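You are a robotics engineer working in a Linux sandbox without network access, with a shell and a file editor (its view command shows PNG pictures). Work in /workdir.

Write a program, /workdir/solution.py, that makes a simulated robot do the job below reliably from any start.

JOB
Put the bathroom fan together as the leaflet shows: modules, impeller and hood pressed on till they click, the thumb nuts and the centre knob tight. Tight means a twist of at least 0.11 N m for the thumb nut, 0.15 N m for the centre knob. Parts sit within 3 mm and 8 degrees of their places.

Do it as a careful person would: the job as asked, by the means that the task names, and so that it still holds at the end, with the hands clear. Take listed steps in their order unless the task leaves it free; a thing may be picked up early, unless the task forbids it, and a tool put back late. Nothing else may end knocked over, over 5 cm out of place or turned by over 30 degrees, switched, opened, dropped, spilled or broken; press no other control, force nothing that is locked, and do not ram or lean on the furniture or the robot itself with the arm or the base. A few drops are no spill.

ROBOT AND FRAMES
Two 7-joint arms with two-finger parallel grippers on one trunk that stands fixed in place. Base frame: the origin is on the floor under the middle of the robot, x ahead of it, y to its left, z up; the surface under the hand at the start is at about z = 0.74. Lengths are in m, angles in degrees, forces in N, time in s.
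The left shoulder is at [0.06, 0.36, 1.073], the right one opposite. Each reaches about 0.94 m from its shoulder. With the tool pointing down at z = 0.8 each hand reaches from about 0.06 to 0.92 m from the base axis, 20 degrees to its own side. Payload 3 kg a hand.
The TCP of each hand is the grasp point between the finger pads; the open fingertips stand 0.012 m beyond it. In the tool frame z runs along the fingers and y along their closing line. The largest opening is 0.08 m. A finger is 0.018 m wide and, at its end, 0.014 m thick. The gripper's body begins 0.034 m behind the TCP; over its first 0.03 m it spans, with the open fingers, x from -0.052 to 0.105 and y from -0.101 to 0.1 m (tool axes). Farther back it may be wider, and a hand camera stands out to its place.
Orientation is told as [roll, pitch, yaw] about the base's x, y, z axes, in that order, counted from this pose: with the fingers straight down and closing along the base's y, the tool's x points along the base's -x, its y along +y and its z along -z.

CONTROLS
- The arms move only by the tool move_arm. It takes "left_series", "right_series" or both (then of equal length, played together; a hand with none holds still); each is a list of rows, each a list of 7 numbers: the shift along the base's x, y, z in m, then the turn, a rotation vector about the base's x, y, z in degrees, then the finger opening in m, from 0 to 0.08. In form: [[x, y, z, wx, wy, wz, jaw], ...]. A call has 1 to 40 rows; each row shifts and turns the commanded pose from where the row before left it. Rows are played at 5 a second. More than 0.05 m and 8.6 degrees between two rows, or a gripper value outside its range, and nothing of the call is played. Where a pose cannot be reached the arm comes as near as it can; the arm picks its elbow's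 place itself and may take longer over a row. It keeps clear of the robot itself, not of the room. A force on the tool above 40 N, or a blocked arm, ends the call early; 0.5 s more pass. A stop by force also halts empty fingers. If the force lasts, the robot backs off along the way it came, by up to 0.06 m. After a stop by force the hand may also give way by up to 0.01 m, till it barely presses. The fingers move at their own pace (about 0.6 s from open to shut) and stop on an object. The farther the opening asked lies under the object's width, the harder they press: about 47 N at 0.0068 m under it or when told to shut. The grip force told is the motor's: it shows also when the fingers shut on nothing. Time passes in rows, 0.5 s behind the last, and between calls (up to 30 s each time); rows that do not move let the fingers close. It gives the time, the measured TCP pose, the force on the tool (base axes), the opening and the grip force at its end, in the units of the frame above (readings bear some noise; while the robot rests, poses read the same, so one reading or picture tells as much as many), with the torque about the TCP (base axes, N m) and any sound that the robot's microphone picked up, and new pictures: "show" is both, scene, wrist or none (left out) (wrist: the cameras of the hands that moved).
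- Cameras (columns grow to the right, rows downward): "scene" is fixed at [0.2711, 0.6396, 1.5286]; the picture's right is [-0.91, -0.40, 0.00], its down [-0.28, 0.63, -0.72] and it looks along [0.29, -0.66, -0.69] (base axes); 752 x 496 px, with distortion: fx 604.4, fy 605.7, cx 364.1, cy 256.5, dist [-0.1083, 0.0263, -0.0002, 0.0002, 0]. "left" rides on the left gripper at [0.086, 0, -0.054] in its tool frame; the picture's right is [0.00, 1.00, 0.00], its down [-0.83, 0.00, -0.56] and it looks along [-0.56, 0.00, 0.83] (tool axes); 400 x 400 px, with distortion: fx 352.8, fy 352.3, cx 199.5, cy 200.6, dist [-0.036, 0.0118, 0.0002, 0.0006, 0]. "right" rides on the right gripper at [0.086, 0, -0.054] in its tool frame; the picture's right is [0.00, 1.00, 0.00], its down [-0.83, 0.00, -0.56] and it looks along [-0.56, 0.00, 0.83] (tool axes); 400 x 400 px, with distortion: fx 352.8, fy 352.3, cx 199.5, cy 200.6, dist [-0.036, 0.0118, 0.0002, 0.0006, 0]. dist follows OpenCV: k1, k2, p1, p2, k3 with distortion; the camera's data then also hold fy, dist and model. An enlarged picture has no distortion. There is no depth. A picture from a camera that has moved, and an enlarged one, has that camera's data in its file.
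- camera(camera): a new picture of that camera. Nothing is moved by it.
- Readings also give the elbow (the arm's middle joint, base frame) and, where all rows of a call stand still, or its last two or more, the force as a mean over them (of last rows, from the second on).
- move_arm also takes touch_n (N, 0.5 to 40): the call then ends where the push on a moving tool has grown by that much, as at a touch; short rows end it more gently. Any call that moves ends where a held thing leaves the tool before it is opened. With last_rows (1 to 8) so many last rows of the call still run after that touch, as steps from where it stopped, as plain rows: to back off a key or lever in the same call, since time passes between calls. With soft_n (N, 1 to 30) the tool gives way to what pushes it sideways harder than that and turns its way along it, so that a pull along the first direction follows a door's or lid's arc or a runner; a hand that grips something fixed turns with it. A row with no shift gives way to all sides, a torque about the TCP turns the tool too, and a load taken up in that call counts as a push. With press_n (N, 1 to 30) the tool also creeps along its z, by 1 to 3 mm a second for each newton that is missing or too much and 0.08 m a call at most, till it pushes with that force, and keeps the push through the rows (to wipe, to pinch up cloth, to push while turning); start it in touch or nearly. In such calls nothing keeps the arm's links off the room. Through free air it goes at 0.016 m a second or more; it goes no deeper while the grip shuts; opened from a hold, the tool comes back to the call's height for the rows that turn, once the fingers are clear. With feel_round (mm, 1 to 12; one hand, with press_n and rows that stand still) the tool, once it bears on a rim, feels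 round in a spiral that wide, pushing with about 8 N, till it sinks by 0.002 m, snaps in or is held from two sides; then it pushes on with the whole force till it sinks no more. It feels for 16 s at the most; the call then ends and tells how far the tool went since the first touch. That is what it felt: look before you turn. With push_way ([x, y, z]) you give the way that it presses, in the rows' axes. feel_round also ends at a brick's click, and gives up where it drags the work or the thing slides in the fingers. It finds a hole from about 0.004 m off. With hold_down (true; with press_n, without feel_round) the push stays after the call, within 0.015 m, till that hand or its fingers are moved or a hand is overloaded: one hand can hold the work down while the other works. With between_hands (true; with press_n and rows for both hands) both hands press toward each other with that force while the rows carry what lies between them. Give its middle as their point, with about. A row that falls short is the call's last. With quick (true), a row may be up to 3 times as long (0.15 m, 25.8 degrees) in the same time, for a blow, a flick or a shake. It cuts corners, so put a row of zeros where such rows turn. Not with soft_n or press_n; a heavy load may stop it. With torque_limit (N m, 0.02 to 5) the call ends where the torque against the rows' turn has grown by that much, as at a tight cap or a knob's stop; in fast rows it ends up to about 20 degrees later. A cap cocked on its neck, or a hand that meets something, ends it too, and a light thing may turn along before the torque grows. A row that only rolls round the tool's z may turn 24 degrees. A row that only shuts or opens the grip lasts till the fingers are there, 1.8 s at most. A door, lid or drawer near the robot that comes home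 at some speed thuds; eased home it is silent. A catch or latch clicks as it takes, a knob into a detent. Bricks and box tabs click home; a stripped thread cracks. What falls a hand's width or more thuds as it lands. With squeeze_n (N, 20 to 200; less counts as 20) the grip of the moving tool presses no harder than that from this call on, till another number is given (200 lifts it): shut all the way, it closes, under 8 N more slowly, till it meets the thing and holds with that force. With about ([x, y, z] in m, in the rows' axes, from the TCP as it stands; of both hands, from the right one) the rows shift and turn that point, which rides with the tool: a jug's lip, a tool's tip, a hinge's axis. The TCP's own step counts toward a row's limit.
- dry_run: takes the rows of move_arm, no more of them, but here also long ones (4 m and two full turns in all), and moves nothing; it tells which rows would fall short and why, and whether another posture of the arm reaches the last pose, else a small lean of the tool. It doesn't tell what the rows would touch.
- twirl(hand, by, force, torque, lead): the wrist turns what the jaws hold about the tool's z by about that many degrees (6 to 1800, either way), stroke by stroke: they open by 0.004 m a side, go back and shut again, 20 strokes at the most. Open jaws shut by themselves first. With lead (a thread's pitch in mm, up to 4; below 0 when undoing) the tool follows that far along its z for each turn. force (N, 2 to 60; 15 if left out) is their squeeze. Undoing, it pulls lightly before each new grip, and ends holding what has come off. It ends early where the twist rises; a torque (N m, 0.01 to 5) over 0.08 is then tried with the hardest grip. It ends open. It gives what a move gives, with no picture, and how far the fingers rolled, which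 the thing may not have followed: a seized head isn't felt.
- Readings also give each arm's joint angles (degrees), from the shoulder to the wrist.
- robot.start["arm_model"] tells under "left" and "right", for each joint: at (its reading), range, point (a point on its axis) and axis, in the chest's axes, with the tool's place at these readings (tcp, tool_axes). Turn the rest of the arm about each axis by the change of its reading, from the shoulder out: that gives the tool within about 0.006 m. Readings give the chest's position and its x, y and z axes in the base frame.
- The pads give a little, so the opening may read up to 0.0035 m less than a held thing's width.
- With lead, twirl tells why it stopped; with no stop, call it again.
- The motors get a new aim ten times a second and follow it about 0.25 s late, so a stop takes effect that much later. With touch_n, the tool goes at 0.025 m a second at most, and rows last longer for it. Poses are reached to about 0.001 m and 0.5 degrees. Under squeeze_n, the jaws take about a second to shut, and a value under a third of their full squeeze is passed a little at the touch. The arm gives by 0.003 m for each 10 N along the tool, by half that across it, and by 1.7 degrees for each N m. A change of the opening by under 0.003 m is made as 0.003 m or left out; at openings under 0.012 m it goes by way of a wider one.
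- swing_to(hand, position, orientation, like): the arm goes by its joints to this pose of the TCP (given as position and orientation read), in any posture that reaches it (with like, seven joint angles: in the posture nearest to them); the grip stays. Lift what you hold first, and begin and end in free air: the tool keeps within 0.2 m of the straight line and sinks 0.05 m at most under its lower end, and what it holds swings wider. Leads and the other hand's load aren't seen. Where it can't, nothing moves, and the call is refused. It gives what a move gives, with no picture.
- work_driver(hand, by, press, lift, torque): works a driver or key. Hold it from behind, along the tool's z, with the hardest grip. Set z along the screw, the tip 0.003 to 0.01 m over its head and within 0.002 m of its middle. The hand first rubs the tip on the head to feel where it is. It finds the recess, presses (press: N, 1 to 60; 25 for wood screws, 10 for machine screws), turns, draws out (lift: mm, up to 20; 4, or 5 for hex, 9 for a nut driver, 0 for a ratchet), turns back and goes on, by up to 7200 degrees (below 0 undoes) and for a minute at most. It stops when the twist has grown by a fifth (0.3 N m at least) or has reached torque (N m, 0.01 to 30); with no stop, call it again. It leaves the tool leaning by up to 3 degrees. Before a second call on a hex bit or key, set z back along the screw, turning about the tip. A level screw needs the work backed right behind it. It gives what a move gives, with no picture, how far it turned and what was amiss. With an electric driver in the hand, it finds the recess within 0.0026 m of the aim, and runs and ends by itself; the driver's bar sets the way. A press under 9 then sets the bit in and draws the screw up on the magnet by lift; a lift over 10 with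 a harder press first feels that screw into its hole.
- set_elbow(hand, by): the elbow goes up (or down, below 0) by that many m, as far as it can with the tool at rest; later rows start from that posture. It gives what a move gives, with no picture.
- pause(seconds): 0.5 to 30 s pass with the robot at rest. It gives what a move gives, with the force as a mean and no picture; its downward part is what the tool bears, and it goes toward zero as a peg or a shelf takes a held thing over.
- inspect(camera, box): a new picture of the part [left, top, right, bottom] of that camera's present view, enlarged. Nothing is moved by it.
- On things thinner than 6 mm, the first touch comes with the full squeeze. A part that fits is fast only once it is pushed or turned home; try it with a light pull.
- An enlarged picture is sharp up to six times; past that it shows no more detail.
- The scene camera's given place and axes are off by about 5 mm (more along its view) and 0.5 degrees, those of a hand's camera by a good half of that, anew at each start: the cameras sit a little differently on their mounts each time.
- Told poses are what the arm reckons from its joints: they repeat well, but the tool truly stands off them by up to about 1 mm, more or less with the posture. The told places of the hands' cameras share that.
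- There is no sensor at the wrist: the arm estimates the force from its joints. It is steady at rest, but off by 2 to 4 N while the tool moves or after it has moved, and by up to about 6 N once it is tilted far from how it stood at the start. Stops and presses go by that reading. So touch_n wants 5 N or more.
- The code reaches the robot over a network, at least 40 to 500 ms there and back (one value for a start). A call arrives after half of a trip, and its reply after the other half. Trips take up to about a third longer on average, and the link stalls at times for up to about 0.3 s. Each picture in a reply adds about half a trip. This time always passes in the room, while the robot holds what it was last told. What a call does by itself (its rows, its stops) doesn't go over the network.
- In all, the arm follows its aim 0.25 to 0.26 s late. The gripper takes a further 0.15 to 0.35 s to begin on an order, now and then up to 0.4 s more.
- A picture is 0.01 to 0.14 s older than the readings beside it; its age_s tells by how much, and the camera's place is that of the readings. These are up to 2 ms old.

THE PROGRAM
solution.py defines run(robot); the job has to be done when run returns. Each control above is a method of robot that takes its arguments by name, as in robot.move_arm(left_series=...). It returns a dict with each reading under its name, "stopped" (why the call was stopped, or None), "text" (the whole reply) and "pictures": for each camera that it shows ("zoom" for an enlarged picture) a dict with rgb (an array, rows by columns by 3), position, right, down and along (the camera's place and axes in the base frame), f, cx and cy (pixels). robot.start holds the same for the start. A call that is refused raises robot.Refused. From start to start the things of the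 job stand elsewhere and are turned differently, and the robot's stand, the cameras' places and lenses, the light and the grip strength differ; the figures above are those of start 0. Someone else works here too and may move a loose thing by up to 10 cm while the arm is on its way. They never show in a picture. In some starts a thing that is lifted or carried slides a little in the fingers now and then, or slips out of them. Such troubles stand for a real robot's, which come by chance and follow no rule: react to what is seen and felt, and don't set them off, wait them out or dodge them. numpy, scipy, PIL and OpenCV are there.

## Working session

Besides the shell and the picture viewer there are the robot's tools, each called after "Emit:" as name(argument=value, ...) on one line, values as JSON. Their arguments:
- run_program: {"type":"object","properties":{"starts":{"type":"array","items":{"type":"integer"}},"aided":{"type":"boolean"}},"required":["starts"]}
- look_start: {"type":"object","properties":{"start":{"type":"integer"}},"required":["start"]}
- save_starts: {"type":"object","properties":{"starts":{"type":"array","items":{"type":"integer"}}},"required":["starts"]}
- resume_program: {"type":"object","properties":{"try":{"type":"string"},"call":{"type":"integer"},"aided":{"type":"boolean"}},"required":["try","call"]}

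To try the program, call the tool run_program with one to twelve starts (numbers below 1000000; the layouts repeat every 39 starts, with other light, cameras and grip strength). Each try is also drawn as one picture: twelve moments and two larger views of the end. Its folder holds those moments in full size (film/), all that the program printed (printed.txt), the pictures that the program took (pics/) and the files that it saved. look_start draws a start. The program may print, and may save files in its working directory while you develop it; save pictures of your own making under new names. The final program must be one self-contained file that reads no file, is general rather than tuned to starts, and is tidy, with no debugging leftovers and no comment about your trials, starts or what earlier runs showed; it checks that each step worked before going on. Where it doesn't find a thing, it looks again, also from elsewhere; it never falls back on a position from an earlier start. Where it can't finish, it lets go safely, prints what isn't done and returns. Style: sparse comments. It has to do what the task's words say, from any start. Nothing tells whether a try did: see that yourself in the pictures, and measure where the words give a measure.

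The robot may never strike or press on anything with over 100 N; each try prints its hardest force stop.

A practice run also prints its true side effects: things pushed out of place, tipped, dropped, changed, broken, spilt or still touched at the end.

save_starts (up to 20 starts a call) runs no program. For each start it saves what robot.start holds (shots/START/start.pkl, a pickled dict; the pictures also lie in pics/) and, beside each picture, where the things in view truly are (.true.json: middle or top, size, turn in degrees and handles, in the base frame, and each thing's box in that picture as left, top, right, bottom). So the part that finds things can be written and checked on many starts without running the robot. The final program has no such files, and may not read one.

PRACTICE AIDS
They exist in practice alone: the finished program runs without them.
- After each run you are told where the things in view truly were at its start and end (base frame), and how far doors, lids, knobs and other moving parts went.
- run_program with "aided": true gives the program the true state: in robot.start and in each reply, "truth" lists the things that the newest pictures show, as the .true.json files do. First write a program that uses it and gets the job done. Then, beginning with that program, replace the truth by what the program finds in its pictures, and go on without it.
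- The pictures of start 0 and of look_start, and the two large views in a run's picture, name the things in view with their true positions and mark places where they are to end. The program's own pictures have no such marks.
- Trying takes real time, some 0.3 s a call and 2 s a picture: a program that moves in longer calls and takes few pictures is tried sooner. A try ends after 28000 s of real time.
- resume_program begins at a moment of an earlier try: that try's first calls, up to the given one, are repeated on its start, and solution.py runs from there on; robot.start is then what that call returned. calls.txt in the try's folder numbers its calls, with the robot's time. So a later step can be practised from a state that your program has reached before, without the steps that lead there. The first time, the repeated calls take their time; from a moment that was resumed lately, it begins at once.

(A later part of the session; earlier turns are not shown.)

```bash
cd /workdir; cat dev/src/30_vision* dev/src/40_arm*
```

```text
# ---------------------------------------------------------------- measuring in pictures

Match = namedtuple("Match", "view points pixels normals seen")
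Fit = namedtuple("Fit", "pose support seen")
GRID = np.stack(np.meshgrid(np.arange(260, 1160, 2), np.arange(-800, 800, 2), [0]), -1)[:, :, 0]


def camera_pose(picture):
    u, _, v = np.linalg.svd(np.array([picture[k] for k in ("right", "down", "along")], float).T)
    pose = shift(*(np.array(picture["position"]) * 1000 - TABLE))
    pose[:3, :3] = u @ v
    return pose


class View:
    """An undistorted picture, its camera, and the shapes and poses of what may stand in the way."""

    def __init__(self, picture, mount, blockers):
        self.told = camera_pose(picture)
        self.pose = self.told @ mount
        self.f, self.centre = picture["f"], np.array([picture["cx"], picture["cy"]])
        self.image = cv2.GaussianBlur(picture["rgb"].astype(np.float32), (0, 0), 0.8)
        self.size = np.array(self.image.shape[1::-1])
        self.blockers = blockers

    def project(self, points):
        local = (points - self.pose[:3, 3]) @ self.pose[:3, :3]
        return local[..., :2] / np.maximum(local[..., 2:], 1.0) * self.f + self.centre

    def scale(self, point):
        return self.f / norm(point - self.pose[:3, 3])

    def shows(self, pixels):
        return np.all((pixels > 3) & (pixels < self.size - 4), -1)

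    def uncovered(self, floor=0.0, ignored=()):
        """Marks the pixels that show nothing known above some height."""
        mask = np.ones(self.image.shape[:2], np.float32)
        for shape, pose in self.blockers:
            for solid in (place(pose, solid) for solid in shape.solids):
                if solid[:, 2].max() > floor + 1 and shape not in ignored:
                    solid[:, 2] = np.maximum(solid[:, 2], floor)
                    pixels = np.clip(self.project(solid), -9000, 9000)
                    cv2.fillConvexPoly(mask, cv2.convexHull(pixels.round().astype(np.int32)), 0)
        return cv2.erode(mask, np.ones((3, 3)))


def sample(image, pixels):
    pixels = pixels.astype(np.float32)
    return cv2.remap(image, pixels[..., 0], pixels[..., 1], cv2.INTER_LINEAR, borderMode=cv2.BORDER_REPLICATE)


def ring_mean(values, inner, outer):
    """The mean of values on the grid over a ring about each place."""
    steps = np.arange(-(outer // 2), outer // 2 + 1) * 2
    distance = np.hypot(*np.meshgrid(steps, steps))
    ring = ((distance >= inner) & (distance <= outer)).astype(np.float32)
    return cv2.filter2D(values, -1, ring / ring.sum())


def peaks(score, ground, least, spacing, most):
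    found = []
    while len(found) < most and score.max() > least:
        found.append(ground.reshape(-1, 3)[score.argmax()])
        score = score * (apart(ground, found[-1]) >= spacing)
    return found


def candidates(view, kind, ground=GRID):
    """Places where the picture has a kind's colours, the likeliest first: on the bare table, or on some ground."""
    free = view.uncovered()
    tones = np.log(view.image + 12) @ np.array([BRIGHT, (1, 0, -1), GREEN], np.float32).T
    half = len(free) // 2
    far = tones[half:][free[half:] > 0]
    if not len(far):
        return []
    low, high = np.percentile(far[:, 0], (10, 45))
    tones -= np.median(far[(far[:, 0] >= low) & (far[:, 0] <= high)], 0)
    z, *rings = kind.patches
    if ground is not GRID:
        free = view.uncovered(ignored=[other.shape for other in (PLATE, MOTOR, IMPELLER, HOOD, DISC)])
        rings = [ring for ring in rings if ring[2] is not TABLE_TONE]
    pixels = view.project(ground + z * Z)
    shown, score = sample(free, pixels) * view.shows(pixels), 1.0
    for inner, outer, tone in rings:
        like = np.exp(-0.5 * np.sum(((tones - tone[:3]) / tone[3:]) ** 2, 2)).astype(np.float32)
        seen, alike = (ring_mean(part, inner, outer) for part in (shown, shown * sample(like, pixels)))
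        score = score * np.maximum(alike, 0) / np.maximum(seen, 0.4 if tone is TABLE_TONE else 0.85)
    return peaks(score ** (1 / len(rings)), ground, 0.3, kind.shape.radius + 4, kind.count + (1 if ground is GRID else 4))


def oddities(view, kind, ground):
    """Places on the flat parts of some ground where the picture has edges that run all ways."""
    pixels = view.project(ground + 3 * Z)
    floors, areas = np.unique(ground[..., 2].round(), return_counts=True)
    shown = sum(sample(cv2.erode(view.uncovered(floor), np.ones((7, 7))), pixels)
                * cv2.erode(np.float32(np.abs(ground[..., 2] - floor) < 1), np.ones((3, 3)))
                for floor in floors[areas > 2200]) * view.shows(pixels)
    slope, angle = cv2.cartToPolar(*np.gradient(np.log(view.image + 12).mean(2)))
    busy, a, b = (ring_mean(shown * sample(np.clip(slope - 0.025, 0, 0.1) * part, pixels), 0, kind.shape.radius + 2)
                  for part in (1, np.cos(2 * angle), np.sin(2 * angle)))
    return peaks(busy - np.hypot(a, b), ground, 0.002, kind.shape.radius + 10, 8)


def visible(view, kind, pose):
    """The model's samples that the camera sees, with their pixels and outward normals there."""
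    eye, points = view.pose[:3, 3], place(pose, kind.edges[:, 0])
    tangent, out, face, other = np.moveaxis(kind.edges[:, 1:5] @ pose[:3, :3].T, 1, 0)
    sight = (points - eye) / norm(points - eye, axis=1, keepdims=True)
    a, b = np.sum(sight * face, 1), np.sum(sight * other, 1)
    pixels = view.project(points)
    keep = np.where(np.all(face == other, 1), a < -0.1, a * b < 0) & view.shows(pixels)
    for shape, at in [(kind.shape, pose), *view.blockers]:
        near = keep & (norm(np.cross(sight, place(at, shape.middle) - eye), axis=1) < shape.radius)
        if near.any():
            keep[near] = ~shape.hides(at, points[near], eye)
    along = view.project(points + 0.1 * tangent) - pixels
    normals = along[:, ::-1] * (1, -1) / (norm(along, axis=1, keepdims=True) + 1e-9)
    normals *= np.sign(np.sum(normals * (view.project(points + 0.1 * out) - pixels), 1))[:, None]
    return kind.edges[keep], pixels[keep], normals[keep]


def contrast(step, colours):
    """Strength of a colour step (samples x trials x rgb) in the sense that each sample expects."""
    signed = np.einsum("nsk,nk->ns", step, colours)
    return np.where(colours.any(1)[:, None], signed, norm(step, axis=2) / 2)


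def match(view, kind, pose, window):
    """Looks across each visible sample for its edge."""
    edges, pixels, normals = visible(view, kind, pose)
    if not len(edges):
        return Match(view, edges[:, 0], pixels, normals, 0)
    steps = np.arange(-window - 1, window + 1.01, 0.5)
    track = pixels[:, None] + normals[:, None] * steps[:, None]
    aside = normals[:, None, ::-1] * (1.5, -1.5)
    profile = sum(sample(view.image, track + k * aside) for k in (-1, 0, 1)) / 3
    strength = contrast(profile[:, :-2] - profile[:, 2:], edges[:, 5])
    best = np.argmax(strength[:, 1:-1], 1) + 1
    a, b, c = (strength[np.arange(len(best)), best + k] for k in (-1, 0, 1))
    offset = steps[best + 1] + 0.25 * np.clip((a - c) / np.minimum(a - 2 * b + c, -1e-6), -2, 2)
    good = (b > 2.0) & (b >= a) & (b >= c)
    return Match(view, edges[good, 0], (pixels + normals * offset[:, None])[good], normals[good], len(edges))


def residuals(matches, pose):
    """By how many pixels a model misses the edges that were found for it."""
    return np.concatenate([np.sum((m.view.project(place(pose, m.points)) - m.pixels) * m.normals, 1) for m in matches])


def nudge(step):
    return shift(*step[:3]) @ turn(*step[3:])


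def adjust(misses, start, spread, width):
    """Robust Gauss-Newton on misses(x), with x held near zero by its expected spread."""
    x, free = start.copy(), np.flatnonzero(spread)
    for _ in range(3):
        miss = misses(x)
        slope = np.stack([(misses(x + 0.01 * np.eye(len(x))[k]) - miss) / 0.01 for k in free], 1)
        weight = 0.3 / (1 + (miss / width) ** 2) / width ** 2
        prior = 1 / spread[free] ** 2
        x[free] -= np.linalg.solve(slope.T @ (slope * weight[:, None]) + np.diag(prior),
                                   slope.T @ (weight * miss) + prior * x[free])
    return x


def fit(views, kind, pose, spread, reach=2.0, frame=None):
    """Refines a pose that is within reach mm. spread: how far it may shift and turn in frame's axes."""
    middle = place(pose, kind.shape.middle)
    frame = shift(*middle) if frame is None else frame
    spread, x, rest, scale = np.array(spread, float), np.zeros(6), inv(frame) @ pose, views[0].scale(middle)

    def misses(x):
        return residuals(matches, frame @ nudge(x) @ rest)

    for window in np.geomspace(max(3.0, reach * scale), max(2.5, 0.4 * scale), 5):
        matches = [match(view, kind, frame @ nudge(x) @ rest, window) for view in views]
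        x = adjust(misses, x, spread, max(0.6, window / 4))
    seen = sum(found.seen for found in matches)
    return Fit(frame @ nudge(x) @ rest, np.sum(np.abs(misses(x)) < max(1.0, 0.25 * scale)) / max(seen, 1), seen)


def merit(found):
    return (2 * found.support - 1) * found.seen / (found.seen + 40)


def agreement(view, image, kind, pose, offsets, blur, mask=None):
    """How well a model's edges agree with a blurred picture at each of some shifts."""
    shown, _, normals = visible(view, kind, pose)
    if len(shown) < 8:
        return np.zeros(len(offsets))
    shown, normals = shown[::1 + len(shown) // 120], normals[::1 + len(shown) // 120, None]
    pixels = view.project(place(pose, shown[:, 0])[:, None] + offsets)
    step = sample(image, pixels - normals * blur) - sample(image, pixels + normals * blur)
    votes = np.tanh(contrast(step, shown[:, 5]) / 20) * view.shows(pixels)
    if mask is not None:
        votes = 0.3 + (votes - 0.3) * sample(mask, pixels)
    return votes.sum(0) / (len(shown) + 8)


def snap(view, kind, poses, reach, steps=12):
    """The best of some poses, each tried at level shifts of up to reach mm."""
    scale = view.scale(poses[0][:3, 3])
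    blur = max(1.0, reach * scale / steps)
    image = cv2.GaussianBlur(view.image, (0, 0), blur * 0.7)
    grid = np.arange(-reach, reach + 0.01, blur / scale)
    offsets = block(grid, grid, [0])
    scores = np.array([agreement(view, image, kind, pose, offsets, blur) for pose in poses])
    pose, offset = np.unravel_index(scores.argmax(), scores.shape)
    return shift(*offsets[offset]) @ poses[pose]


def settle(view, kind, poses, reach, steps=12):
    """Finds a thing that rests at its known height, within reach mm of one of some poses."""
    pose = snap(view, kind, poses, reach, steps)
    if reach > 25:
        pose = snap(view, kind, [spun(pose, a, pose[:3, 3]) for a in range(-6, 7, 2)], reach / 6)
    return fit([view], kind, pose, (5, 5, 0.05, 0, 0, 3 if kind.period or lean(pose) > 10 else 0), 2 + reach / 40)


def attitudes(kind):
    """Turns about its middle in which a thing may have come to rest after a fall."""
    step = 10 if kind.tumbles < 90 else 22.5 if kind.period else 15
    spins = np.arange(0, kind.period or 1, min(step, 700 / kind.shape.radius))
    for tilt in np.arange(0, kind.tumbles + 1, step):
        ways = np.linspace(0, 360, max(1, round(360 * spoke(tilt)[1] / step)), endpoint=False)
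        for way, spin in itertools.product(ways, spins):
            yield turn(z=way) @ turn(x=tilt) @ turn(z=spin) @ shift(*-kind.shape.middle * Z)


def tumble(views, kind, spot, relief):
    """Finds a thing that lies anyhow about a spot, from one or several sides."""
    reach, extent = min(30, 6 + 0.7 * kind.shape.radius), np.ptp(kind.shape.corners, axis=0)
    grid = np.linspace(-reach, reach, 19)
    box, sheet, step = block(grid, grid, grid), block(grid, grid, [0]), grid[1] - grid[0]
    over, near = (relief.clearance((spot + box)[:, None], margin) for margin in (0, 6))
    box = box[((over > extent.min() / 2 - 3) & (near < extent.max() / 2 + 5)) | ~box.any(1)]
    poses = [shift(*spot) @ attitude for attitude in attitudes(kind)]
    scores = np.zeros((len(poses), len(box)), np.float32) - np.float32(norm(box, axis=1) / reach / 50)
    for view in views:
        # A shift along the line of sight changes nothing, so a sheet of shifts across it stands for the whole box.
        axes = np.linalg.svd([spot - view.pose[:3, 3]])[2][::-1]
        cell = np.clip(((box @ axes[:2].T + reach) / step).round().astype(int), 0, len(grid) - 1) @ (len(grid), 1)
        blur = max(1.0, 0.8 * step * view.scale(spot))
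        image, bare = cv2.GaussianBlur(view.image, (0, 0), blur * 0.7), copy(view)
        mask, bare.blockers = cv2.erode(view.uncovered(spot[2] + 5), np.ones((int(blur),) * 2)), []
        for pose, score in zip(poses, scores):
            score += agreement(bare, image, kind, pose, sheet @ axes, blur, mask)[cell]
    fits = []
    for k in np.argsort(-scores.max(1))[:4 * len(views)]:
        pose = fit(views, kind, shift(*box[scores[k].argmax()]) @ poses[k], (3, 3, 3, 12, 12, 12), 1.5 * step).pose
        own = [fit([view], kind, pose, (0.4, 0.4, 0.4, 0, 0, 0), 1.0) for view in views]
        seen = sum(found.seen for found in own)
        fits.append(Fit(pose, sum(found.support * found.seen for found in own) / max(seen, 1), seen))
    return max(fits, key=merit)


def calibrate(views, kind, pose, mount):
    """The camera's true seat on its mount, from several views of one thing that stands on the table."""
    spread = np.array([3, 3, 3, 0.3, 0.3, 0.3] + [9, 9, 0, 0, 0, 9] + [0.25, 0.25, 0.25] * len(views), float)
    x = np.concatenate([mount[:3, 3], rotvec(mount), np.zeros(len(spread) - 6)])
    own = [fit([view], kind, snap(view, kind, [pose], 12), (5, 5, 5, 0.5, 0.5, 2), 3.0).pose for view in views]
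    matches = [match(view, kind, at, 2.5) for view, at in zip(views, own)]

    def misses(x):
        for view, error in zip(views, x[12:].reshape(-1, 3)):
            view.pose = shift(*error) @ view.told @ nudge(x[:6])
        return residuals(matches, pose @ nudge(x[6:12]))

    for width in (8.0, 2.0, 0.6):
        x = adjust(misses, x, spread, width)
    return nudge(x[:6]), pose @ nudge(x[6:12]), np.median(np.abs(misses(x)))

# ---------------------------------------------------------------- one arm

CAMERA = np.array([[0, -0.828, -0.5607, 86], [1, 0, 0, 0], [0, -0.5607, 0.828, -54], [0, 0, 0, 1]])
STRETCH = 712.0     # the farthest that the wrist gets from the shoulder
SWING = 150.0       # how far the hand turns either way from the middle of its range
FINGER = lattice((-9.5, 9.5), (-1, 16), (-10, 12), 4.5), lattice((-12, 12), (3, 27), (-35, -10), 8)
BODY = np.vstack([lattice((-22, 22), (-104, 104), (-50, -35), 10), lattice((-32, 32), (-104, 104), (-105, -50), 12),
                  lattice((-54, -30), (-45, 45), (-82, -46), 10), lattice((-45, 45), (-45, 45), (-200, -105), 18),
                  place(CAMERA, lattice((-24, 24), (-13, 13), (-26, 0), 9))])


def fingers(gap):
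    return [(solid + Y * gap / 2) * (1, side, 1) for solid in FINGER for side in (1, -1)]


class Arm:
    def __init__(self, robot, side):
        self.robot, self.side = robot, side
        self.sign = 1 if side == "left" else -1
        self.shoulder = np.array([60.0, 360 * self.sign, 333])
        self.lens = robot.start["pictures"].get(side) or robot.camera(camera=side)["pictures"][side]
        self.mount = np.eye(4)
        self.clicked = False
        self.shunned = []
        self.load, self.hold, self.width = None, None, 0.0
        self.take(robot.start)
        self.aim, self.jaw = self.pose, 80.0
        self.camera = inv(self.pose) @ camera_pose(self.lens)

    def take(self, reply):
        self.pose = shift(*(np.array(reply[self.side + "_position"]) * 1000 - TABLE))
        self.pose[:3, :3] = Rotation.from_euler("xyz", reply[self.side + "_orientation"], degrees=True).as_matrix()
        self.pose = self.pose @ DOWN
        self.gap = reply[self.side + "_finger_gap"] * 1000
        self.force = np.array(reply[self.side + "_wrist_force"])
        self.twist = reply[self.side + "_wrist_torque"][2]
        self.joints = np.array(reply[self.side + "_joint angles"])
        self.stop = reply["stopped"] or ("out of reach" if "out of reach" in reply["text"] else None)
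        self.clicked |= bool(re.search("heard:.*(snap|click)", reply["text"]))
        self.carry()

    def carry(self):
        if self.load:
            self.load.pose = self.pose @ self.hold

    @property
    def at(self):
        return self.pose[:3, 3]

    @property
    def holding(self):
        return -6 < self.gap - self.width < 2

    @property
    def wound_up(self):
        return abs(self.joints[2]) > 80 or abs(self.joints[4]) > 140

    @property
    def level_frame(self):
        """A level frame at the TCP with y along the fingers' closing line."""
        return flat(*self.at, heading(self.pose[:3, 1]) - 90)

    def middle_yaw(self, poses):
        return heading(poses[..., :3, 3] - self.shoulder) - 45 * self.sign

    def yaw(self, poses):
        """The turn about the vertical, counted so that the wrist never passes through its stop."""
        upright, middle = poses @ DOWN, self.middle_yaw(poses)
        angle = np.arctan2(upright[..., 1, 0] - upright[..., 0, 1], upright[..., 0, 0] + upright[..., 1, 1])
        return middle + wrap(np.degrees(angle) - middle)

    def wrist(self, poses):
        axis = poses[..., :3, 2]
        flange = poses[..., :3, 3] - 207 * axis
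        out = flange - self.shoulder
        out -= np.sum(out * axis, -1, keepdims=True) * axis
        return flange - 88 * out / norm(out, axis=-1, keepdims=True)

    def stretch(self, poses):
        return norm(self.wrist(poses) - self.shoulder, axis=-1)

    def dislike(self, poses):
        """An extra cost for poses like those that have failed."""
        cost = np.zeros(len(poses))
        for bad, price in self.shunned:
            near = norm((poses - bad)[:, :3, 3] / (25, 25, 90), axis=1) < 1
            cost[near & (norm((poses - bad)[:, :3, :3], axis=(1, 2)) < 0.6)] += price
        return cost

    def drawn_in(self, pose):
        """The pose, or one nearer to the shoulder if it is out of reach."""
        return shift(*spoke(heading(self.shoulder - pose[:3, 3])) * 1.15 * excess(self.stretch(pose), STRETCH)) @ pose

    def between(self, a, b, pace=45.0):
        """Poses from a to b, a row apart."""
        a, b = (np.r_[p[:3, 3], self.yaw(p), rotvec(turn(z=-self.yaw(p)) @ p @ DOWN)] for p in (a, b))
        n = int(np.ceil(max(1, norm((b - a)[:3]) / pace, norm((b - a)[3:]) / 8)))
        return [flat(*v[:4]) @ turn(*v[4:]) @ DOWN for v in np.linspace(a, b, n + 1)[1:]]

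    def play(self, poses, **options):
        """Moves through poses. Tells whether the last one was reached without a stop."""
        rows = [np.r_[(b - a)[:3, 3] / 1000, rotvec(b @ inv(a)), self.jaw / 1000].round(7).tolist()
                for a, b in zip([self.aim, *poses], poses)]
        for first in range(0, len(rows), 40):
            self.take(self.robot.move_arm(**{self.side + "_series": rows[first:first + 40]}, **options))
            if self.stop:
                self.aim = self.pose
                return False
        self.aim = poses[-1]
        return True

    def go(self, *goals, pace=45.0, **options):
        """Moves through free air."""
        path = sum((self.between(a, b, pace) for a, b in zip([self.aim, *goals], goals)), [self.aim])
        if not self.play(path[1:], **options):
            trouble = Trouble(f"the {self.side} hand was stopped: {self.stop}")
            if "left the tool" not in self.stop:
                self.shunned.append((goals[-1], np.inf if self.stop == "out of reach" else 40))
            if self.stop == "out of reach":
                near = np.argmin([norm((pose - self.pose) * (100, 100, 100, 1)) for pose in path])
                self.play(self.between(self.pose, path[near]) + path[near::-1])
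            raise trouble
        # The readings scatter about the commanded pose, so half the difference is taken for drift.
        self.aim = self.aim @ nudge(np.r_[(inv(self.aim) @ self.pose)[:3, 3], rotvec(inv(self.aim) @ self.pose)] / 2)

    def feel(self, goal, force=7.0):
        """Moves until it touches something. Tells whether it did."""
        return not self.play(self.between(self.aim, goal, 2.2), touch_n=force)

    def roll(self, angle, pace, **options):
        """Turns the upright hand about its own axis."""
        steps = np.linspace(0, angle, int(abs(angle) / pace + 0.999) + 1)[1:]
        return not len(steps) or self.play([self.aim @ turn(z=-step) for step in steps], **options)

    def grip(self, opening, **options):
        self.jaw = opening
        self.play([self.aim], **options)

    def unwind(self):
        """Brings the shoulder back to its usual posture, with the hand ending where it is."""
        like = [-self.sign * heading(self.at - self.shoulder), 15, 0, 110, 0, 55, self.joints[6]]
        orientation = Rotation.from_matrix((self.pose @ DOWN)[:3, :3]).as_euler("xyz", degrees=True)
        with suppress(self.robot.Refused):
            self.take(self.robot.swing_to(hand=self.side, position=((self.at + TABLE) / 1000).tolist(),
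                                          orientation=orientation.tolist(), like=np.round(like, 1).tolist()))
            self.aim = self.pose

    def twirl(self, angle, torque):
        """Screws down what is between the fingers, and backs off. Gives the angle and whether the torque was met."""
        reply = self.robot.twirl(hand=self.side, by=angle, torque=torque, lead=PITCH)
        self.take(reply)
        self.aim, self.jaw = self.pose, self.gap
        rolled = re.search(r"fingers rolled: (-?[\d.]+)", reply["text"])
        reached = "twist" in (self.stop or "")
        self.play([shift(z=25) @ self.aim])
        self.roll(-self.sign * (self.joints[6] + 45), 20)
        return float(rolled[1]) if rolled else 0.0, reached

    def picture(self, point=None, radius=None):
        """The whole picture, or an enlargement about a point."""
        size = np.array(self.lens["rgb"].shape[1::-1])
        box = np.r_[0, 0, size]
        if point is not None:
            local = place(inv(self.pose @ self.camera @ self.mount), point)
            local[2] = max(local[2], 1.0)
            half = np.clip(self.lens["f"] * radius / local[2], 34, size.min() / 2)
            middle = local[:2] / local[2] * self.lens["f"] + (self.lens["cx"], self.lens["cy"])
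            middle = np.clip(middle, half, size - half)
            box = np.r_[middle - half, middle + half]
        picture = self.robot.inspect(camera=self.side, box=box.round().astype(int).tolist())["pictures"]["zoom"]
        self.pose = camera_pose(picture) @ inv(self.camera)
        self.carry()
        return picture
```

```bash
cd /workdir; cat dev/src/50_plan*
```

```text
# ---------------------------------------------------------------- where the hands can go

@dataclass(eq=False)
class Thing:
    kind: Kind
    pose: np.ndarray
    mounted: bool = False

    @property
    def middle(self):
        return place(self.pose, self.kind.shape.middle * Z)

    @property
    def corners(self):
        return place(self.pose, self.kind.shape.corners)

    @property
    def stands(self):
        return lean(self.pose) < 2 and self.pose[2, 3] < 2

    @property
    def outline(self):
        ring = cv2.convexHull(self.corners[:, :2].astype(np.float32))[:, 0]
        sides = zip(ring, np.roll(ring, 1, 0))
        return np.vstack([np.linspace(a, b, int(norm(b - a) / 12) + 1, endpoint=False) for a, b in sides])


CELL, CORNER, CELLS = 2.0, np.array([100, -900]), np.array([600, 900])


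def cells(points):
    return np.stack([(points[..., k] - CORNER[k]) / CELL for k in (0, 1)], -1).astype(np.float32)


def read(values, points):
    """What a map of the table holds at some points."""
    rows = cells(points).reshape(len(points), -1, 2)
    return cv2.remap(values, rows, None, cv2.INTER_NEAREST).reshape(points.shape[:-1])


def solids(things):
    return [place(thing.pose, solid) for thing in things for solid in thing.kind.shape.solids]


def chart(bodies):
    """A map of the table with the height of the highest solid at each place."""
    heights = np.zeros(CELLS[::-1], np.float32)
    for solid in bodies:
        ring = cv2.convexHull(np.clip(cells(solid).round(), 0, CELLS - 1).astype(np.int32))
        x, y, width, depth = cv2.boundingRect(ring)
        rows, columns = np.nonzero(cv2.fillConvexPoly(np.zeros((depth, width), np.uint8), ring - (x, y), 1))
        tops = np.full(len(rows), solid[:, 2].max())
        for face in np.unique(ConvexHull(solid).equations.round(3), axis=0):
            if 0.5 < face[2] < 1:
                tops = np.minimum(tops, -((np.c_[columns + x, rows + y] * CELL + CORNER) @ face[:2] + face[3]) / face[2])
        heights[rows + y, columns + x] = np.maximum(heights[rows + y, columns + x], tops)
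    return heights


def distances(marked):
    return cv2.distanceTransform((~marked).astype(np.uint8), cv2.DIST_L2, 5) * CELL


class Relief:
    """The heights of some things, also widened by margins."""

    def __init__(self, things):
        disc = cv2.getStructuringElement(cv2.MORPH_ELLIPSE, (7, 7))
        self.wide = {0: chart(solids(things))}
        for narrow, margin in ((0, 6), (6, 12), (12, 60)):
            self.wide[margin] = cv2.dilate(self.wide[narrow], disc, iterations=(margin - narrow) // 6)

    def clearance(self, points, margin):
        return (points[..., 2] - read(self.wide[margin], points)).min(-1)

    def under_forearm(self, arm, poses):
        wrist = arm.wrist(poses)
        return self.clearance(wrist[:, None] + (arm.shoulder - wrist)[:, None] * [[0], [0.1], [0.2]], 60) - 55

    def costs(self, arm, poses, opening):
        """How awkward some hand poses are; infinite for those that are out of reach or in something."""
        stretch, swing = arm.stretch(poses), np.abs(arm.yaw(poses) - arm.middle_yaw(poses))
        across = -arm.sign * poses[:, 1, 3]
        cost = (lean(poses @ DOWN) / 7) ** 2 + excess(stretch, 670) / 2 + swing / 60 + excess(across, 60) / 10
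        cramp = 300 - apart(arm.wrist(poses), arm.shoulder)
        cost += excess(cramp, 0) / 2 + arm.dislike(poses)
        cost[(stretch > STRETCH) | (swing > SWING) | (across > 240) | (cramp > 70)] = np.inf
        for points, margin, room, price in ((np.vstack(fingers(opening)), 0, 0.5, np.inf), (BODY, 6, 4, np.inf),
                                            (np.vstack(fingers(opening + 12)), 6, 0.5, 12), (BODY, 12, 9, 12)):
            left = np.flatnonzero(np.isfinite(cost))
            if len(left):
                cost[left[self.clearance(place_all(poses[left], points), margin) < room]] += price
        return np.where(self.under_forearm(arm, poses) < 0, np.inf, cost)

    def lift(self, arm, poses):
        """By how much each of some poses has to rise for the hand and its load to pass over everything."""
        points = [BODY, *fingers(max(arm.jaw, arm.gap))]
        if arm.load:
            corners = arm.load.kind.shape.corners
            points.append(place(arm.hold, lattice(*zip(corners.min(0), corners.max(0)), 14)))
        return 14 - np.minimum(self.clearance(place_all(poses, np.vstack(points)), 12), self.under_forearm(arm, poses))


def tilted(point, yaws, tilts=(-52, -46, -40, -33, -26, *range(-20, 21, 5), 26, 33)):
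    """Hand poses whose fingertips reach down to a point."""
    return np.array([tool(*point[:2], point[2] + spoke(abs(tilt)) @ (12, 9, 0), yaw, tilt)
                     for yaw in yaws for tilt in tilts])


def grasps(thing):
    """Groups of hand poses that hold a thing, each with the width between the fingers."""
    kind, pose = thing.kind, thing.pose
    if lean(pose) < 6 and kind.round_grip:
        return [(tilted(place(pose, Z * (kind.grip - 12)), range(0, 360, 10)), kind.widths[0])]
    groups = []
    for k, width in enumerate(kind.widths):
        point = place(pose, Z * (kind.grip - 12))
        if lean(pose) > 45:
            point = place(pose, Z * kind.widths[2] * (0.5 if k == 2 else 0.87)) - 6.5 * Z
        point[2] = max(point[2], thing.corners[:, 2].min() + 1.5)
        across = np.cross(pose[:3, 2], Z) if k == 0 and kind.round_grip else pose[:3, k]
        if abs(across[2]) < 0.3:
            groups.append((tilted(point, heading(across) + np.array([90, -90])), width))
    return groups


def clutches(thing):
    """Groups of hand poses that get a small thing out of an awkward place, though it may turn in them."""
    groups = []
    for yaw in range(0, 180, 15):
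        across = spoke(yaw + 90)
        spans = (thing.corners - thing.middle) @ across
        point = thing.middle + across * (spans.max() + spans.min()) / 2 - 3.5 * Z
        if np.ptp(spans) < 60:
            groups.append((tilted(point, (yaw, yaw + 180), range(-30, 31, 15)), np.ptp(spans)))
    return groups


def plainest(kind, pose):
    """The plainest pose for a thing that was measured to lie so."""
    middle, axis = place(pose, kind.shape.middle * Z), pose[:3, 2]
    if not kind.period:
        axis = -axis if kind.tumbles == 90 and axis @ (Z - 0.3 * X) < 0 else axis
        tipped = flat(*middle, heading(axis) + 90) @ turn(x=np.degrees(np.arccos(axis[2].clip(-1, 1))))
        pose = tipped @ shift(*-kind.shape.middle * Z)
    if np.abs(place(pose, kind.shape.corners) - kind.shape.corners)[:, 2].max() < 2 + kind.shape.radius / 40:
        return flat(*middle[:2], 0, heading(pose[:3, 0]))
    return pose


def raised(thing, angle):
    """A thing's pose on the table at the origin, turned towards upright by some angle."""
    axis = np.cross(thing.pose[:3, 2], Z) if 10 < lean(thing.pose) < 170 else thing.pose[:3, 0]
    tipped = Thing(thing.kind, turn(*angle * axis / norm(axis)) @ thing.pose)
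    return shift(*-tipped.middle[:2], -tipped.corners[:, 2].min()) @ tipped.pose


def turns(pose, kind):
    """A pose in each of the turns that make no difference."""
    return np.array([spun(pose, a, pose[:3, 3]) for a in range(0, 360, kind.period or 15)])
```

```bash
cd /workdir; cat dev/src/60_bench*
```

```text
# ---------------------------------------------------------------- finding, picking and carrying

Plan = namedtuple("Plan", "cost thing arm grasp width opening goal")
# How much wider than a thing the fingers open, and how far aside of and above their best place they may hold it.
CRAMPS = (12, [0], [0]), (8, [0, -5, 5], [0, 3]), (3.5, [0, -4, 4, -7, 7], [0, 2.5, 5])
VANTAGES = ((660, -60), (520, -320), (520, 320), (430, 150), (660, 60), (430, -150), (690, 450), (690, -450))


class Bench:
    """The two arms and what is known of the things on the table."""

    def __init__(self, robot):
        self.arms = Arm(robot, "left"), Arm(robot, "right")
        self.things = []
        self.inland = None

    def all_of(self, kind):
        return [thing for thing in self.things if thing.kind is kind]

    def others(self, *but):
        return [thing for thing in self.things if thing not in but]

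    def arm_for(self, point):
        return min(self.arms, key=lambda arm: apart(arm.shoulder, point))

    def use(self, arm):
        if self.arm is not arm:
            self.park()
        self.arm = arm

    def park(self):
        self.travel(tool(640, 520 * self.arm.sign, 250))
        if self.arm.wound_up:
            self.arm.unwind()

    def travel(self, goal):
        """Goes over whatever is in the way. A load is carried no higher than it has to be."""
        arm = self.arm
        path = np.array([arm.aim, *arm.between(arm.aim, goal, 14)])
        needed = 150 + Relief(self.others(arm.load)).lift(arm, np.array([arm.drawn_in(level(p, 150)) for p in path]))
        steps = np.arange(len(path))
        away = np.abs(steps - steps[:, None])
        heights = (needed - (12 if arm.load else 3) * excess(away, 3)).max(1)
        ends = np.maximum(path[0, 2, 3] - 12 * steps, path[-1, 2, 3] - 12 * steps[::-1]) if arm.load else path[:, 2, 3]
        path = [arm.drawn_in(level(pose, z)) for pose, z in zip(path, np.maximum(heights, ends))]
        rise = arm.between(arm.aim, path[0], 30)
        arm.go(*rise, rise[-1], *path[2:-1:2], path[-1], path[-1], *arm.between(path[-1], goal, 25))

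    def rise(self, by=60):
        self.arm.go(self.arm.drawn_in(shift(z=by) @ self.arm.aim), pace=30)

    # -------- looking

    def look(self, point=None, radius=None, *but):
        arm = self.arm
        picture = arm.picture(point, radius)
        blockers = [(thing.kind.shape, thing.pose) for thing in self.others(*but)]
        return View(picture, arm.mount, [*blockers, (Shape(*fingers(arm.gap)), arm.pose)])

    def look_at(self, thing, margin):
        return self.look(thing.middle, thing.kind.shape.radius + margin, thing)

    def viewpoints(self, point, distance, tilts):
        """Free hand poses that have a point in the middle of the picture, the handiest first."""
        poses = [tool(0, 0, 0, yaw, tilt) for yaw in range(0, 360, 15) for tilt in tilts]
        poses = np.array([shift(*(point - place(pose @ CAMERA, Z * distance))) @ pose for pose in poses])
        cost = Relief(self.others(self.arm.load)).costs(self.arm, shift(z=-20) @ poses, 80)
        cost[self.arm.stretch(poses) > STRETCH - 10] = np.inf
        return poses[np.argsort(cost)[:np.isfinite(cost).sum()]]

    def overlook(self, point, distance):
        poses = self.viewpoints(point, distance, (-15, 0, 15))
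        if not len(poses):
            raise Trouble("there is no place to look from")
        self.travel(poses[0])

    def walk_round(self, poses, count, swing):
        """Goes to some of the viewpoints in turn, spread over a range of directions."""
        yaws = self.arm.yaw(poses) - self.arm.yaw(poses[0])
        for wanted in np.linspace(max(yaws.min(), -swing), min(yaws.max(), swing), count):
            yield self.travel(poses[np.argmin(np.abs(yaws - wanted) + np.arange(len(poses)) / 2)])

    def see(self, thing, reach=8, least=0.45):
        """Measures a resting thing anew. Tells whether it is still there."""
        angles = range(-6, 7, 3) if thing.kind.period or lean(thing.pose) > 10 else [0]
        poses = [spun(thing.pose, a, thing.middle) for a in angles]
        found = settle(self.look_at(thing, reach + 4), thing.kind, poses, reach)
        if found.support < least or found.seen < 12:
            return False
        thing.pose = found.pose
        return True

    def identify(self, kind, spot, reach=22):
        """The thing of a kind that rests on the table about a spot, if there is one."""
        view = self.look(spot + kind.shape.middle * Z, kind.shape.radius + reach)
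        fits = []
        for rest in kind.rests:
            period = 360 if lying(rest) else kind.period
            for sector in np.array_split(np.arange(0, period or 1, 7.5), 1 + period // 90):
                fits.append(settle(view, kind, [flat(*spot, a) @ rest for a in sector], reach))
        best = max(fits, key=lambda found: found.support * found.seen / (found.seen + 10))
        thing = Thing(kind, best.pose)
        return thing if self.has_room(thing) and best.support > 0.5 and best.seen > kind.least_seen else None

    def has_room(self, thing):
        return read(chart(solids(self.things)), thing.middle[None])[0] < thing.middle[2] - 2.5

    def missing(self, kinds):
        return [kind for kind in kinds if len(self.all_of(kind)) < kind.count]

    def scan(self, kinds):
        """Looks for things that rest on the table."""
        view = self.look()
        for kind in self.missing(kinds):
            if kind is LEAFLET:
                self.find_leaflet(view)
                continue
            for spot in candidates(view, kind):
                if self.missing([kind]) and (thing := self.identify(kind, spot)):
                    self.things.append(thing)
                    view.blockers.append((kind.shape, thing.pose))

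    def leads(self, kind, relief):
        """Spots in the present view, on the table or on anything, where a thing may have fallen."""
        heights = cv2.morphologyEx(read(relief.wide[0], GRID), cv2.MORPH_OPEN, np.ones((5, 5)))
        view, ground, spots = self.look(), GRID + heights[..., None] * Z, []
        for spot in candidates(view, kind) + candidates(view, kind, ground) + oddities(view, kind, ground):
            if all(norm(spot - other) > 8 for other in spots):
                spots.append(spot)
        return [spot + kind.shape.middle * Z for spot in spots]

    def rummage(self, kind):
        """Looks for a thing that may lie anyhow, and examines the likeliest finds from three sides."""
        radius, relief = kind.shape.radius + 22, Relief(self.things)
        guesses = [tumble([self.look(spot, radius)], kind, spot, relief) for spot in self.leads(kind, relief)]
        guesses = [Thing(kind, guess.pose) for guess in sorted(guesses, key=merit, reverse=True) if merit(guess) > 0]
        for _ in range(3):
            if not guesses:
                return
            spot = guesses[0].middle
            guesses = [guess for guess in guesses if norm(guess.middle - spot) > 10]
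            if thing := self.examine(kind, spot, relief):
                return self.things.append(thing)

    def examine(self, kind, spot, relief):
        distance = 185 + 1.4 * kind.shape.radius
        if len(self.viewpoints(spot, distance, (0,))) < 5:
            self.use(self.arm_for(spot))
        poses = self.viewpoints(spot, distance, (-24, -12, 0, 12))
        sights = spot + ((poses @ CAMERA)[:, None, :3, 3] - spot) * np.linspace(0.05, 0.7, 60)[:, None]
        if not len(poses) or not (clear := relief.clearance(sights, 0) > 2).any():
            return None
        views = [self.look(spot, kind.shape.radius + 22) for _ in self.walk_round(poses[clear], 3, 70)]
        found = tumble(views, kind, spot, relief)
        thing = Thing(kind, plainest(kind, found.pose))
        return thing if merit(found) > 0.24 and self.has_room(thing) else None

    def find_leaflet(self, view):
        for plate in self.all_of(PLATE):
            if abs(self.arm.at[1]) < 100:
                found = settle(view, LEAFLET, [flat(*plate.middle[:2] + (290, 0), 0, a) for a in range(-24, 25, 6)], 170)
                if found.support > 0.55:
                    self.things.append(Thing(LEAFLET, found.pose))

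    def gather(self, kinds, fallen=False):
        """Looks from one place after another till all things of some kinds are found."""
        for yaw, height in ((0, 430), (-45, 380), (45, 380)):
            for x, y in sorted(VANTAGES, key=lambda at: at[1] * self.arm.sign < 0):
                if self.missing(kinds):
                    self.use(self.arm_for(np.array([x, y, 0])))
                    self.travel(self.arm.drawn_in(tool(x, y, height, yaw, -14)))
                    if self.arm.wound_up:
                        self.arm.unwind()
                    if fallen:
                        self.rummage(kinds[0])
                    if self.missing(kinds):
                        self.scan(kinds)
        if self.missing(kinds):
            raise Lost("cannot find the " + ", ".join(kind.name for kind in self.missing(kinds)))

    def seek(self, thing):
        """Finds a thing that is no longer where it was."""
        self.things.remove(thing)
        for distance in (300, 400):
            if self.missing([thing.kind]):
                self.overlook(thing.middle * (1, 1, 0), distance + thing.kind.shape.radius)
                self.rummage(thing.kind)
        self.gather([thing.kind], True)

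    def calibrate(self, plate):
        arm = self.arm
        views = [self.look_at(plate, 0) for _ in self.walk_round(self.viewpoints(plate.middle, 270, (0, 12)), 4, 90)]
        mount, pose, miss = calibrate(views, PLATE, plate.pose, arm.mount)
        if miss > 0.6:
            raise Trouble(f"the {arm.side} camera's views do not agree")
        arm.mount, plate.pose = mount, pose

    def survey(self):
        self.things = []
        for arm in self.arms:
            self.use(arm)
        self.gather(LANDMARKS)
        for arm in sorted(self.arms, key=lambda arm: arm is not self.arm):
            self.use(arm)
            self.calibrate(self.all_of(PLATE)[0])
        # Before the calibration, one ring of the hood's grille may have been taken for another.
        self.things = self.others(*self.all_of(HOOD))
        with suppress(Lost):
            self.gather(KINDS)
        self.inland = distances(chart([np.vstack([thing.corners for thing in self.things])]) == 0)

    # -------- planning

    def plan(self, thing, goals, extra=0.0, most_tilt=60, cramp=0, holds=grasps):
        """The handiest way to take a thing to one of some poses, or None. The more cramp, the poorer the grip."""
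        slack, asides, ups = CRAMPS[cramp]
        relief, best = Relief(self.others(thing)), None
        own = Relief([thing])
        for arm, (poses, width) in itertools.product(self.arms, holds(thing)):
            poses = poses[own.clearance(place_all(poses, np.vstack([BODY, *fingers(width + 12)])), 0) > 0.5]
            if not len(poses):
                continue
            shifts = list(itertools.product(asides, ups))
            picks = np.repeat([abs(x) + z for x, z in shifts], len(poses)) + 3.0 * (arm is not self.arm)
            poses = np.vstack([shift(z=z) @ poses @ shift(x) for x, z in shifts])
            picks += relief.costs(arm, poses, width + slack)
            for k in np.argsort(picks):
                if picks[k] >= (best.cost if best else np.inf):
                    break
                ends = goals @ inv(thing.pose) @ poses[k]
                if lean(ends[0] @ DOWN) > most_tilt:
                    continue
                cost = picks[k] + relief.costs(arm, ends, width + 8) + extra
                cost += np.abs(arm.yaw(ends) - arm.yaw(poses[k])) / 90
                if cost.min() < (best.cost if best else np.inf):
                    best = Plan(cost.min(), thing, arm, poses[k], width, width + slack, goals[cost.argmin()])
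        return best

    def open_places(self, thing, rest, towards, avoid=()):
        """Poses on free parts of the table, where the arm that works at a point reaches well, and their costs."""
        spots = block(range(300, 900, 10), range(-600, 600, 10), [0])
        radius = apart(thing.corners, thing.middle).max()
        room = read(distances(chart([*solids(self.others(thing)), *avoid]) > 0), spots) - radius
        cost = excess(70, room) + apart(spots, thing.middle) / 20
        cost += excess(apart(spots, self.arm_for(towards).shoulder), 680) / 2
        cost[(room < 12) | (read(self.inland, spots) < min(radius, 25))] = np.inf
        goals, costs = [], []
        while len(goals) < 8 * 24 and np.isfinite(cost.min()):
            spot = spots[cost.argmin()]
            goals += [flat(*spot, a) @ rest for a in range(0, 360, 15)]
            costs += [cost.min()] * 24
            cost[apart(spots, spot) < 70] = np.inf
        if not goals:
            raise Trouble(f"there is no room to put the {thing.kind.name} down")
        return np.array(goals), np.array(costs)

    # -------- handling

    def take_hold(self, plan):
        """Grips a thing. Gives False if it turns out to lie otherwise than was planned for."""
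        thing, kind, planned = plan.thing, plan.thing.kind, plan.thing.pose
        self.use(plan.arm)
        arm = self.arm
        arm.jaw = plan.opening
        self.travel(shift(z=55) @ plan.grasp)
        if arm.wound_up:
            self.park()
            self.travel(shift(z=55) @ plan.grasp)
        if not self.see(thing):
            self.seek(thing)
            return False
        grasp = thing.pose @ inv(planned) @ plan.grasp
        if apart(grasp[:3, 3], plan.grasp[:3, 3]) > 5:
            return False
        arm.go(shift(z=55) @ grasp, grasp, touch_n=12)
        arm.grip(0, squeeze_n=kind.squeeze)
        arm.width = plan.width if thing.stands else np.clip(arm.gap + 1, min(kind.widths), plan.width)
        if not arm.holding:
            arm.shunned.append((grasp, 40))
            raise Trouble(f"the fingers did not close on the {kind.name}")
        across = arm.level_frame[:3, 1]
        thing.pose = shift(*across * (across @ (arm.at - thing.middle))) @ thing.pose
        arm.load, arm.hold = thing, inv(arm.pose) @ thing.pose
        return True

    def see_load(self):
        """Measures how the load lies in the fingers. Tells whether it was made out."""
        arm, thing, kind = self.arm, self.arm.load, self.arm.load.kind
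        if not arm.holding:
            raise Trouble(f"the {kind.name} has slipped out")
        view = self.look_at(thing, 10)
        axes = arm.level_frame[:3, :3]
        if kind.soft:
            own = thing.pose[:3, :3].T @ axes
            oval = own @ np.diag((1.04, arm.gap / arm.width, 1)) @ own.T
            kind = replace(kind, edges=np.hstack([kind.edges[:, :2] @ oval, kind.edges[:, 2:]]))
        spread, tries = (2, 0.7, 2, 0.2, 1.5, 2 if kind.period else 0), []
        angles = range(-15, 16, 3) if kind.period and kind.round_grip else [0]
        for sunk, angle in itertools.product((0, 3, 6), angles):
            start = shift(z=-sunk) @ spun(thing.pose, angle, thing.middle)
            found = fit([view], kind, start, spread, 3.0, arm.level_frame)
            tries.append((found.support + 0.1 * (sunk == 0) - 0.003 * abs(angle), found))
        found = max(tries, key=lambda pair: pair[0])[1]
        if found.support < 0.45:
            return False
        change, trust = found.pose @ inv(thing.pose), min(1, 2.5 * (found.support - 0.4))
        if found.support > 0.8 and lean(change) > 4:
            thing.pose = found.pose
        else:
            thing.pose = spun(thing.pose, trust * heading(change[:3, 0]), thing.middle)
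            # The picture shows well only what lies across the line of sight. What slides, slides down.
            seen = visible(view, kind, found.pose)[0][:, 0].mean(0)
            slid = (place(found.pose, seen) - place(thing.pose, seen)) @ axes
            across = np.cross((place(thing.pose, seen) - view.pose[:3, 3]) @ axes, Y)
            across /= norm(across)
            off = slid @ across
            doubt = np.array((0.5, 0, 8) if off < -1.2 else (4, 0, 0.5) if off > 1.5 else (0.4, 0, 0.16))
            step = off * doubt * across / (doubt @ across ** 2 + 0.16 / trust) + 0.8 * trust * slid[1] * Y
            thing.pose = shift(*axes @ step) @ thing.pose
        arm.hold = inv(arm.pose) @ thing.pose
        return True

    def let_go(self):
        arm = self.arm
        arm.play([arm.pose])
        arm.load = None
        arm.grip(arm.width + 8)
        self.rise()

    def put_down(self, goal):
        arm, thing = self.arm, self.arm.load
        self.travel(shift(z=16) @ goal @ inv(arm.hold))
        self.see_load()
        hand = goal @ inv(arm.hold)
        if lean(inv(hand) @ arm.pose) > 8:
            hand = level(arm.pose, arm.at[2] - thing.corners[:, 2].min())
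        arm.feel(shift(z=-3) @ hand, 5)
        self.let_go()
        thing.pose = goal

    def plan_ferry(self, thing, towards, avoid):
        """A way to take a thing to a better place, upright or as near to that as one grip allows."""
        rests, plan = [np.eye(4)], None
        if lean(thing.pose) > 135:
            rests = [raised(thing, 90), raised(thing, 72)]
        elif lying(thing.pose) and thing.kind.widths[2] < thing.kind.widths[0]:
            # A squat part falls flat by itself from over half way.
            rests += [raised(thing, 75), raised(thing, 60)]
        for cramp, rest in itertools.product((0, 1), rests):
            plan = plan or self.plan(thing, *self.open_places(thing, rest, towards, avoid), cramp=cramp)
        if plan:
            return plan
        # It is moved as it lies, to where it can be taken better.
        goals, costs = self.open_places(thing, raised(thing, 0), towards, avoid)
        holds = [(inv(thing.pose) @ pose, width) for poses, width in grasps(thing) for pose in poses]
        relief = Relief(self.others(thing))
        after = [relief.costs(arm, goals @ hold, width + 30) for hold, width in holds for arm in self.arms
                 if lean(thing.pose) > 45 and place(hold, BODY)[:, 2].min() > 4]
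        costs += np.min([np.full(len(goals), 500), *after], 0)
        for cramp, way in itertools.product((1, 2), (grasps, clutches)):
            plan = plan or self.plan(thing, goals, costs, cramp=cramp, holds=way)
        return plan

    def ferry(self, thing, towards, avoid=()):
        plan = self.plan_ferry(thing, towards, avoid)
        if not plan:
            raise Trouble(f"the {thing.kind.name} cannot be reached")
        if self.take_hold(plan):
            self.put_down(plan.goal)
            if abs(wrap(lean(thing.pose), 90)) > 2 or not self.see(thing, 8, 0.7):
                self.seek(thing)
```

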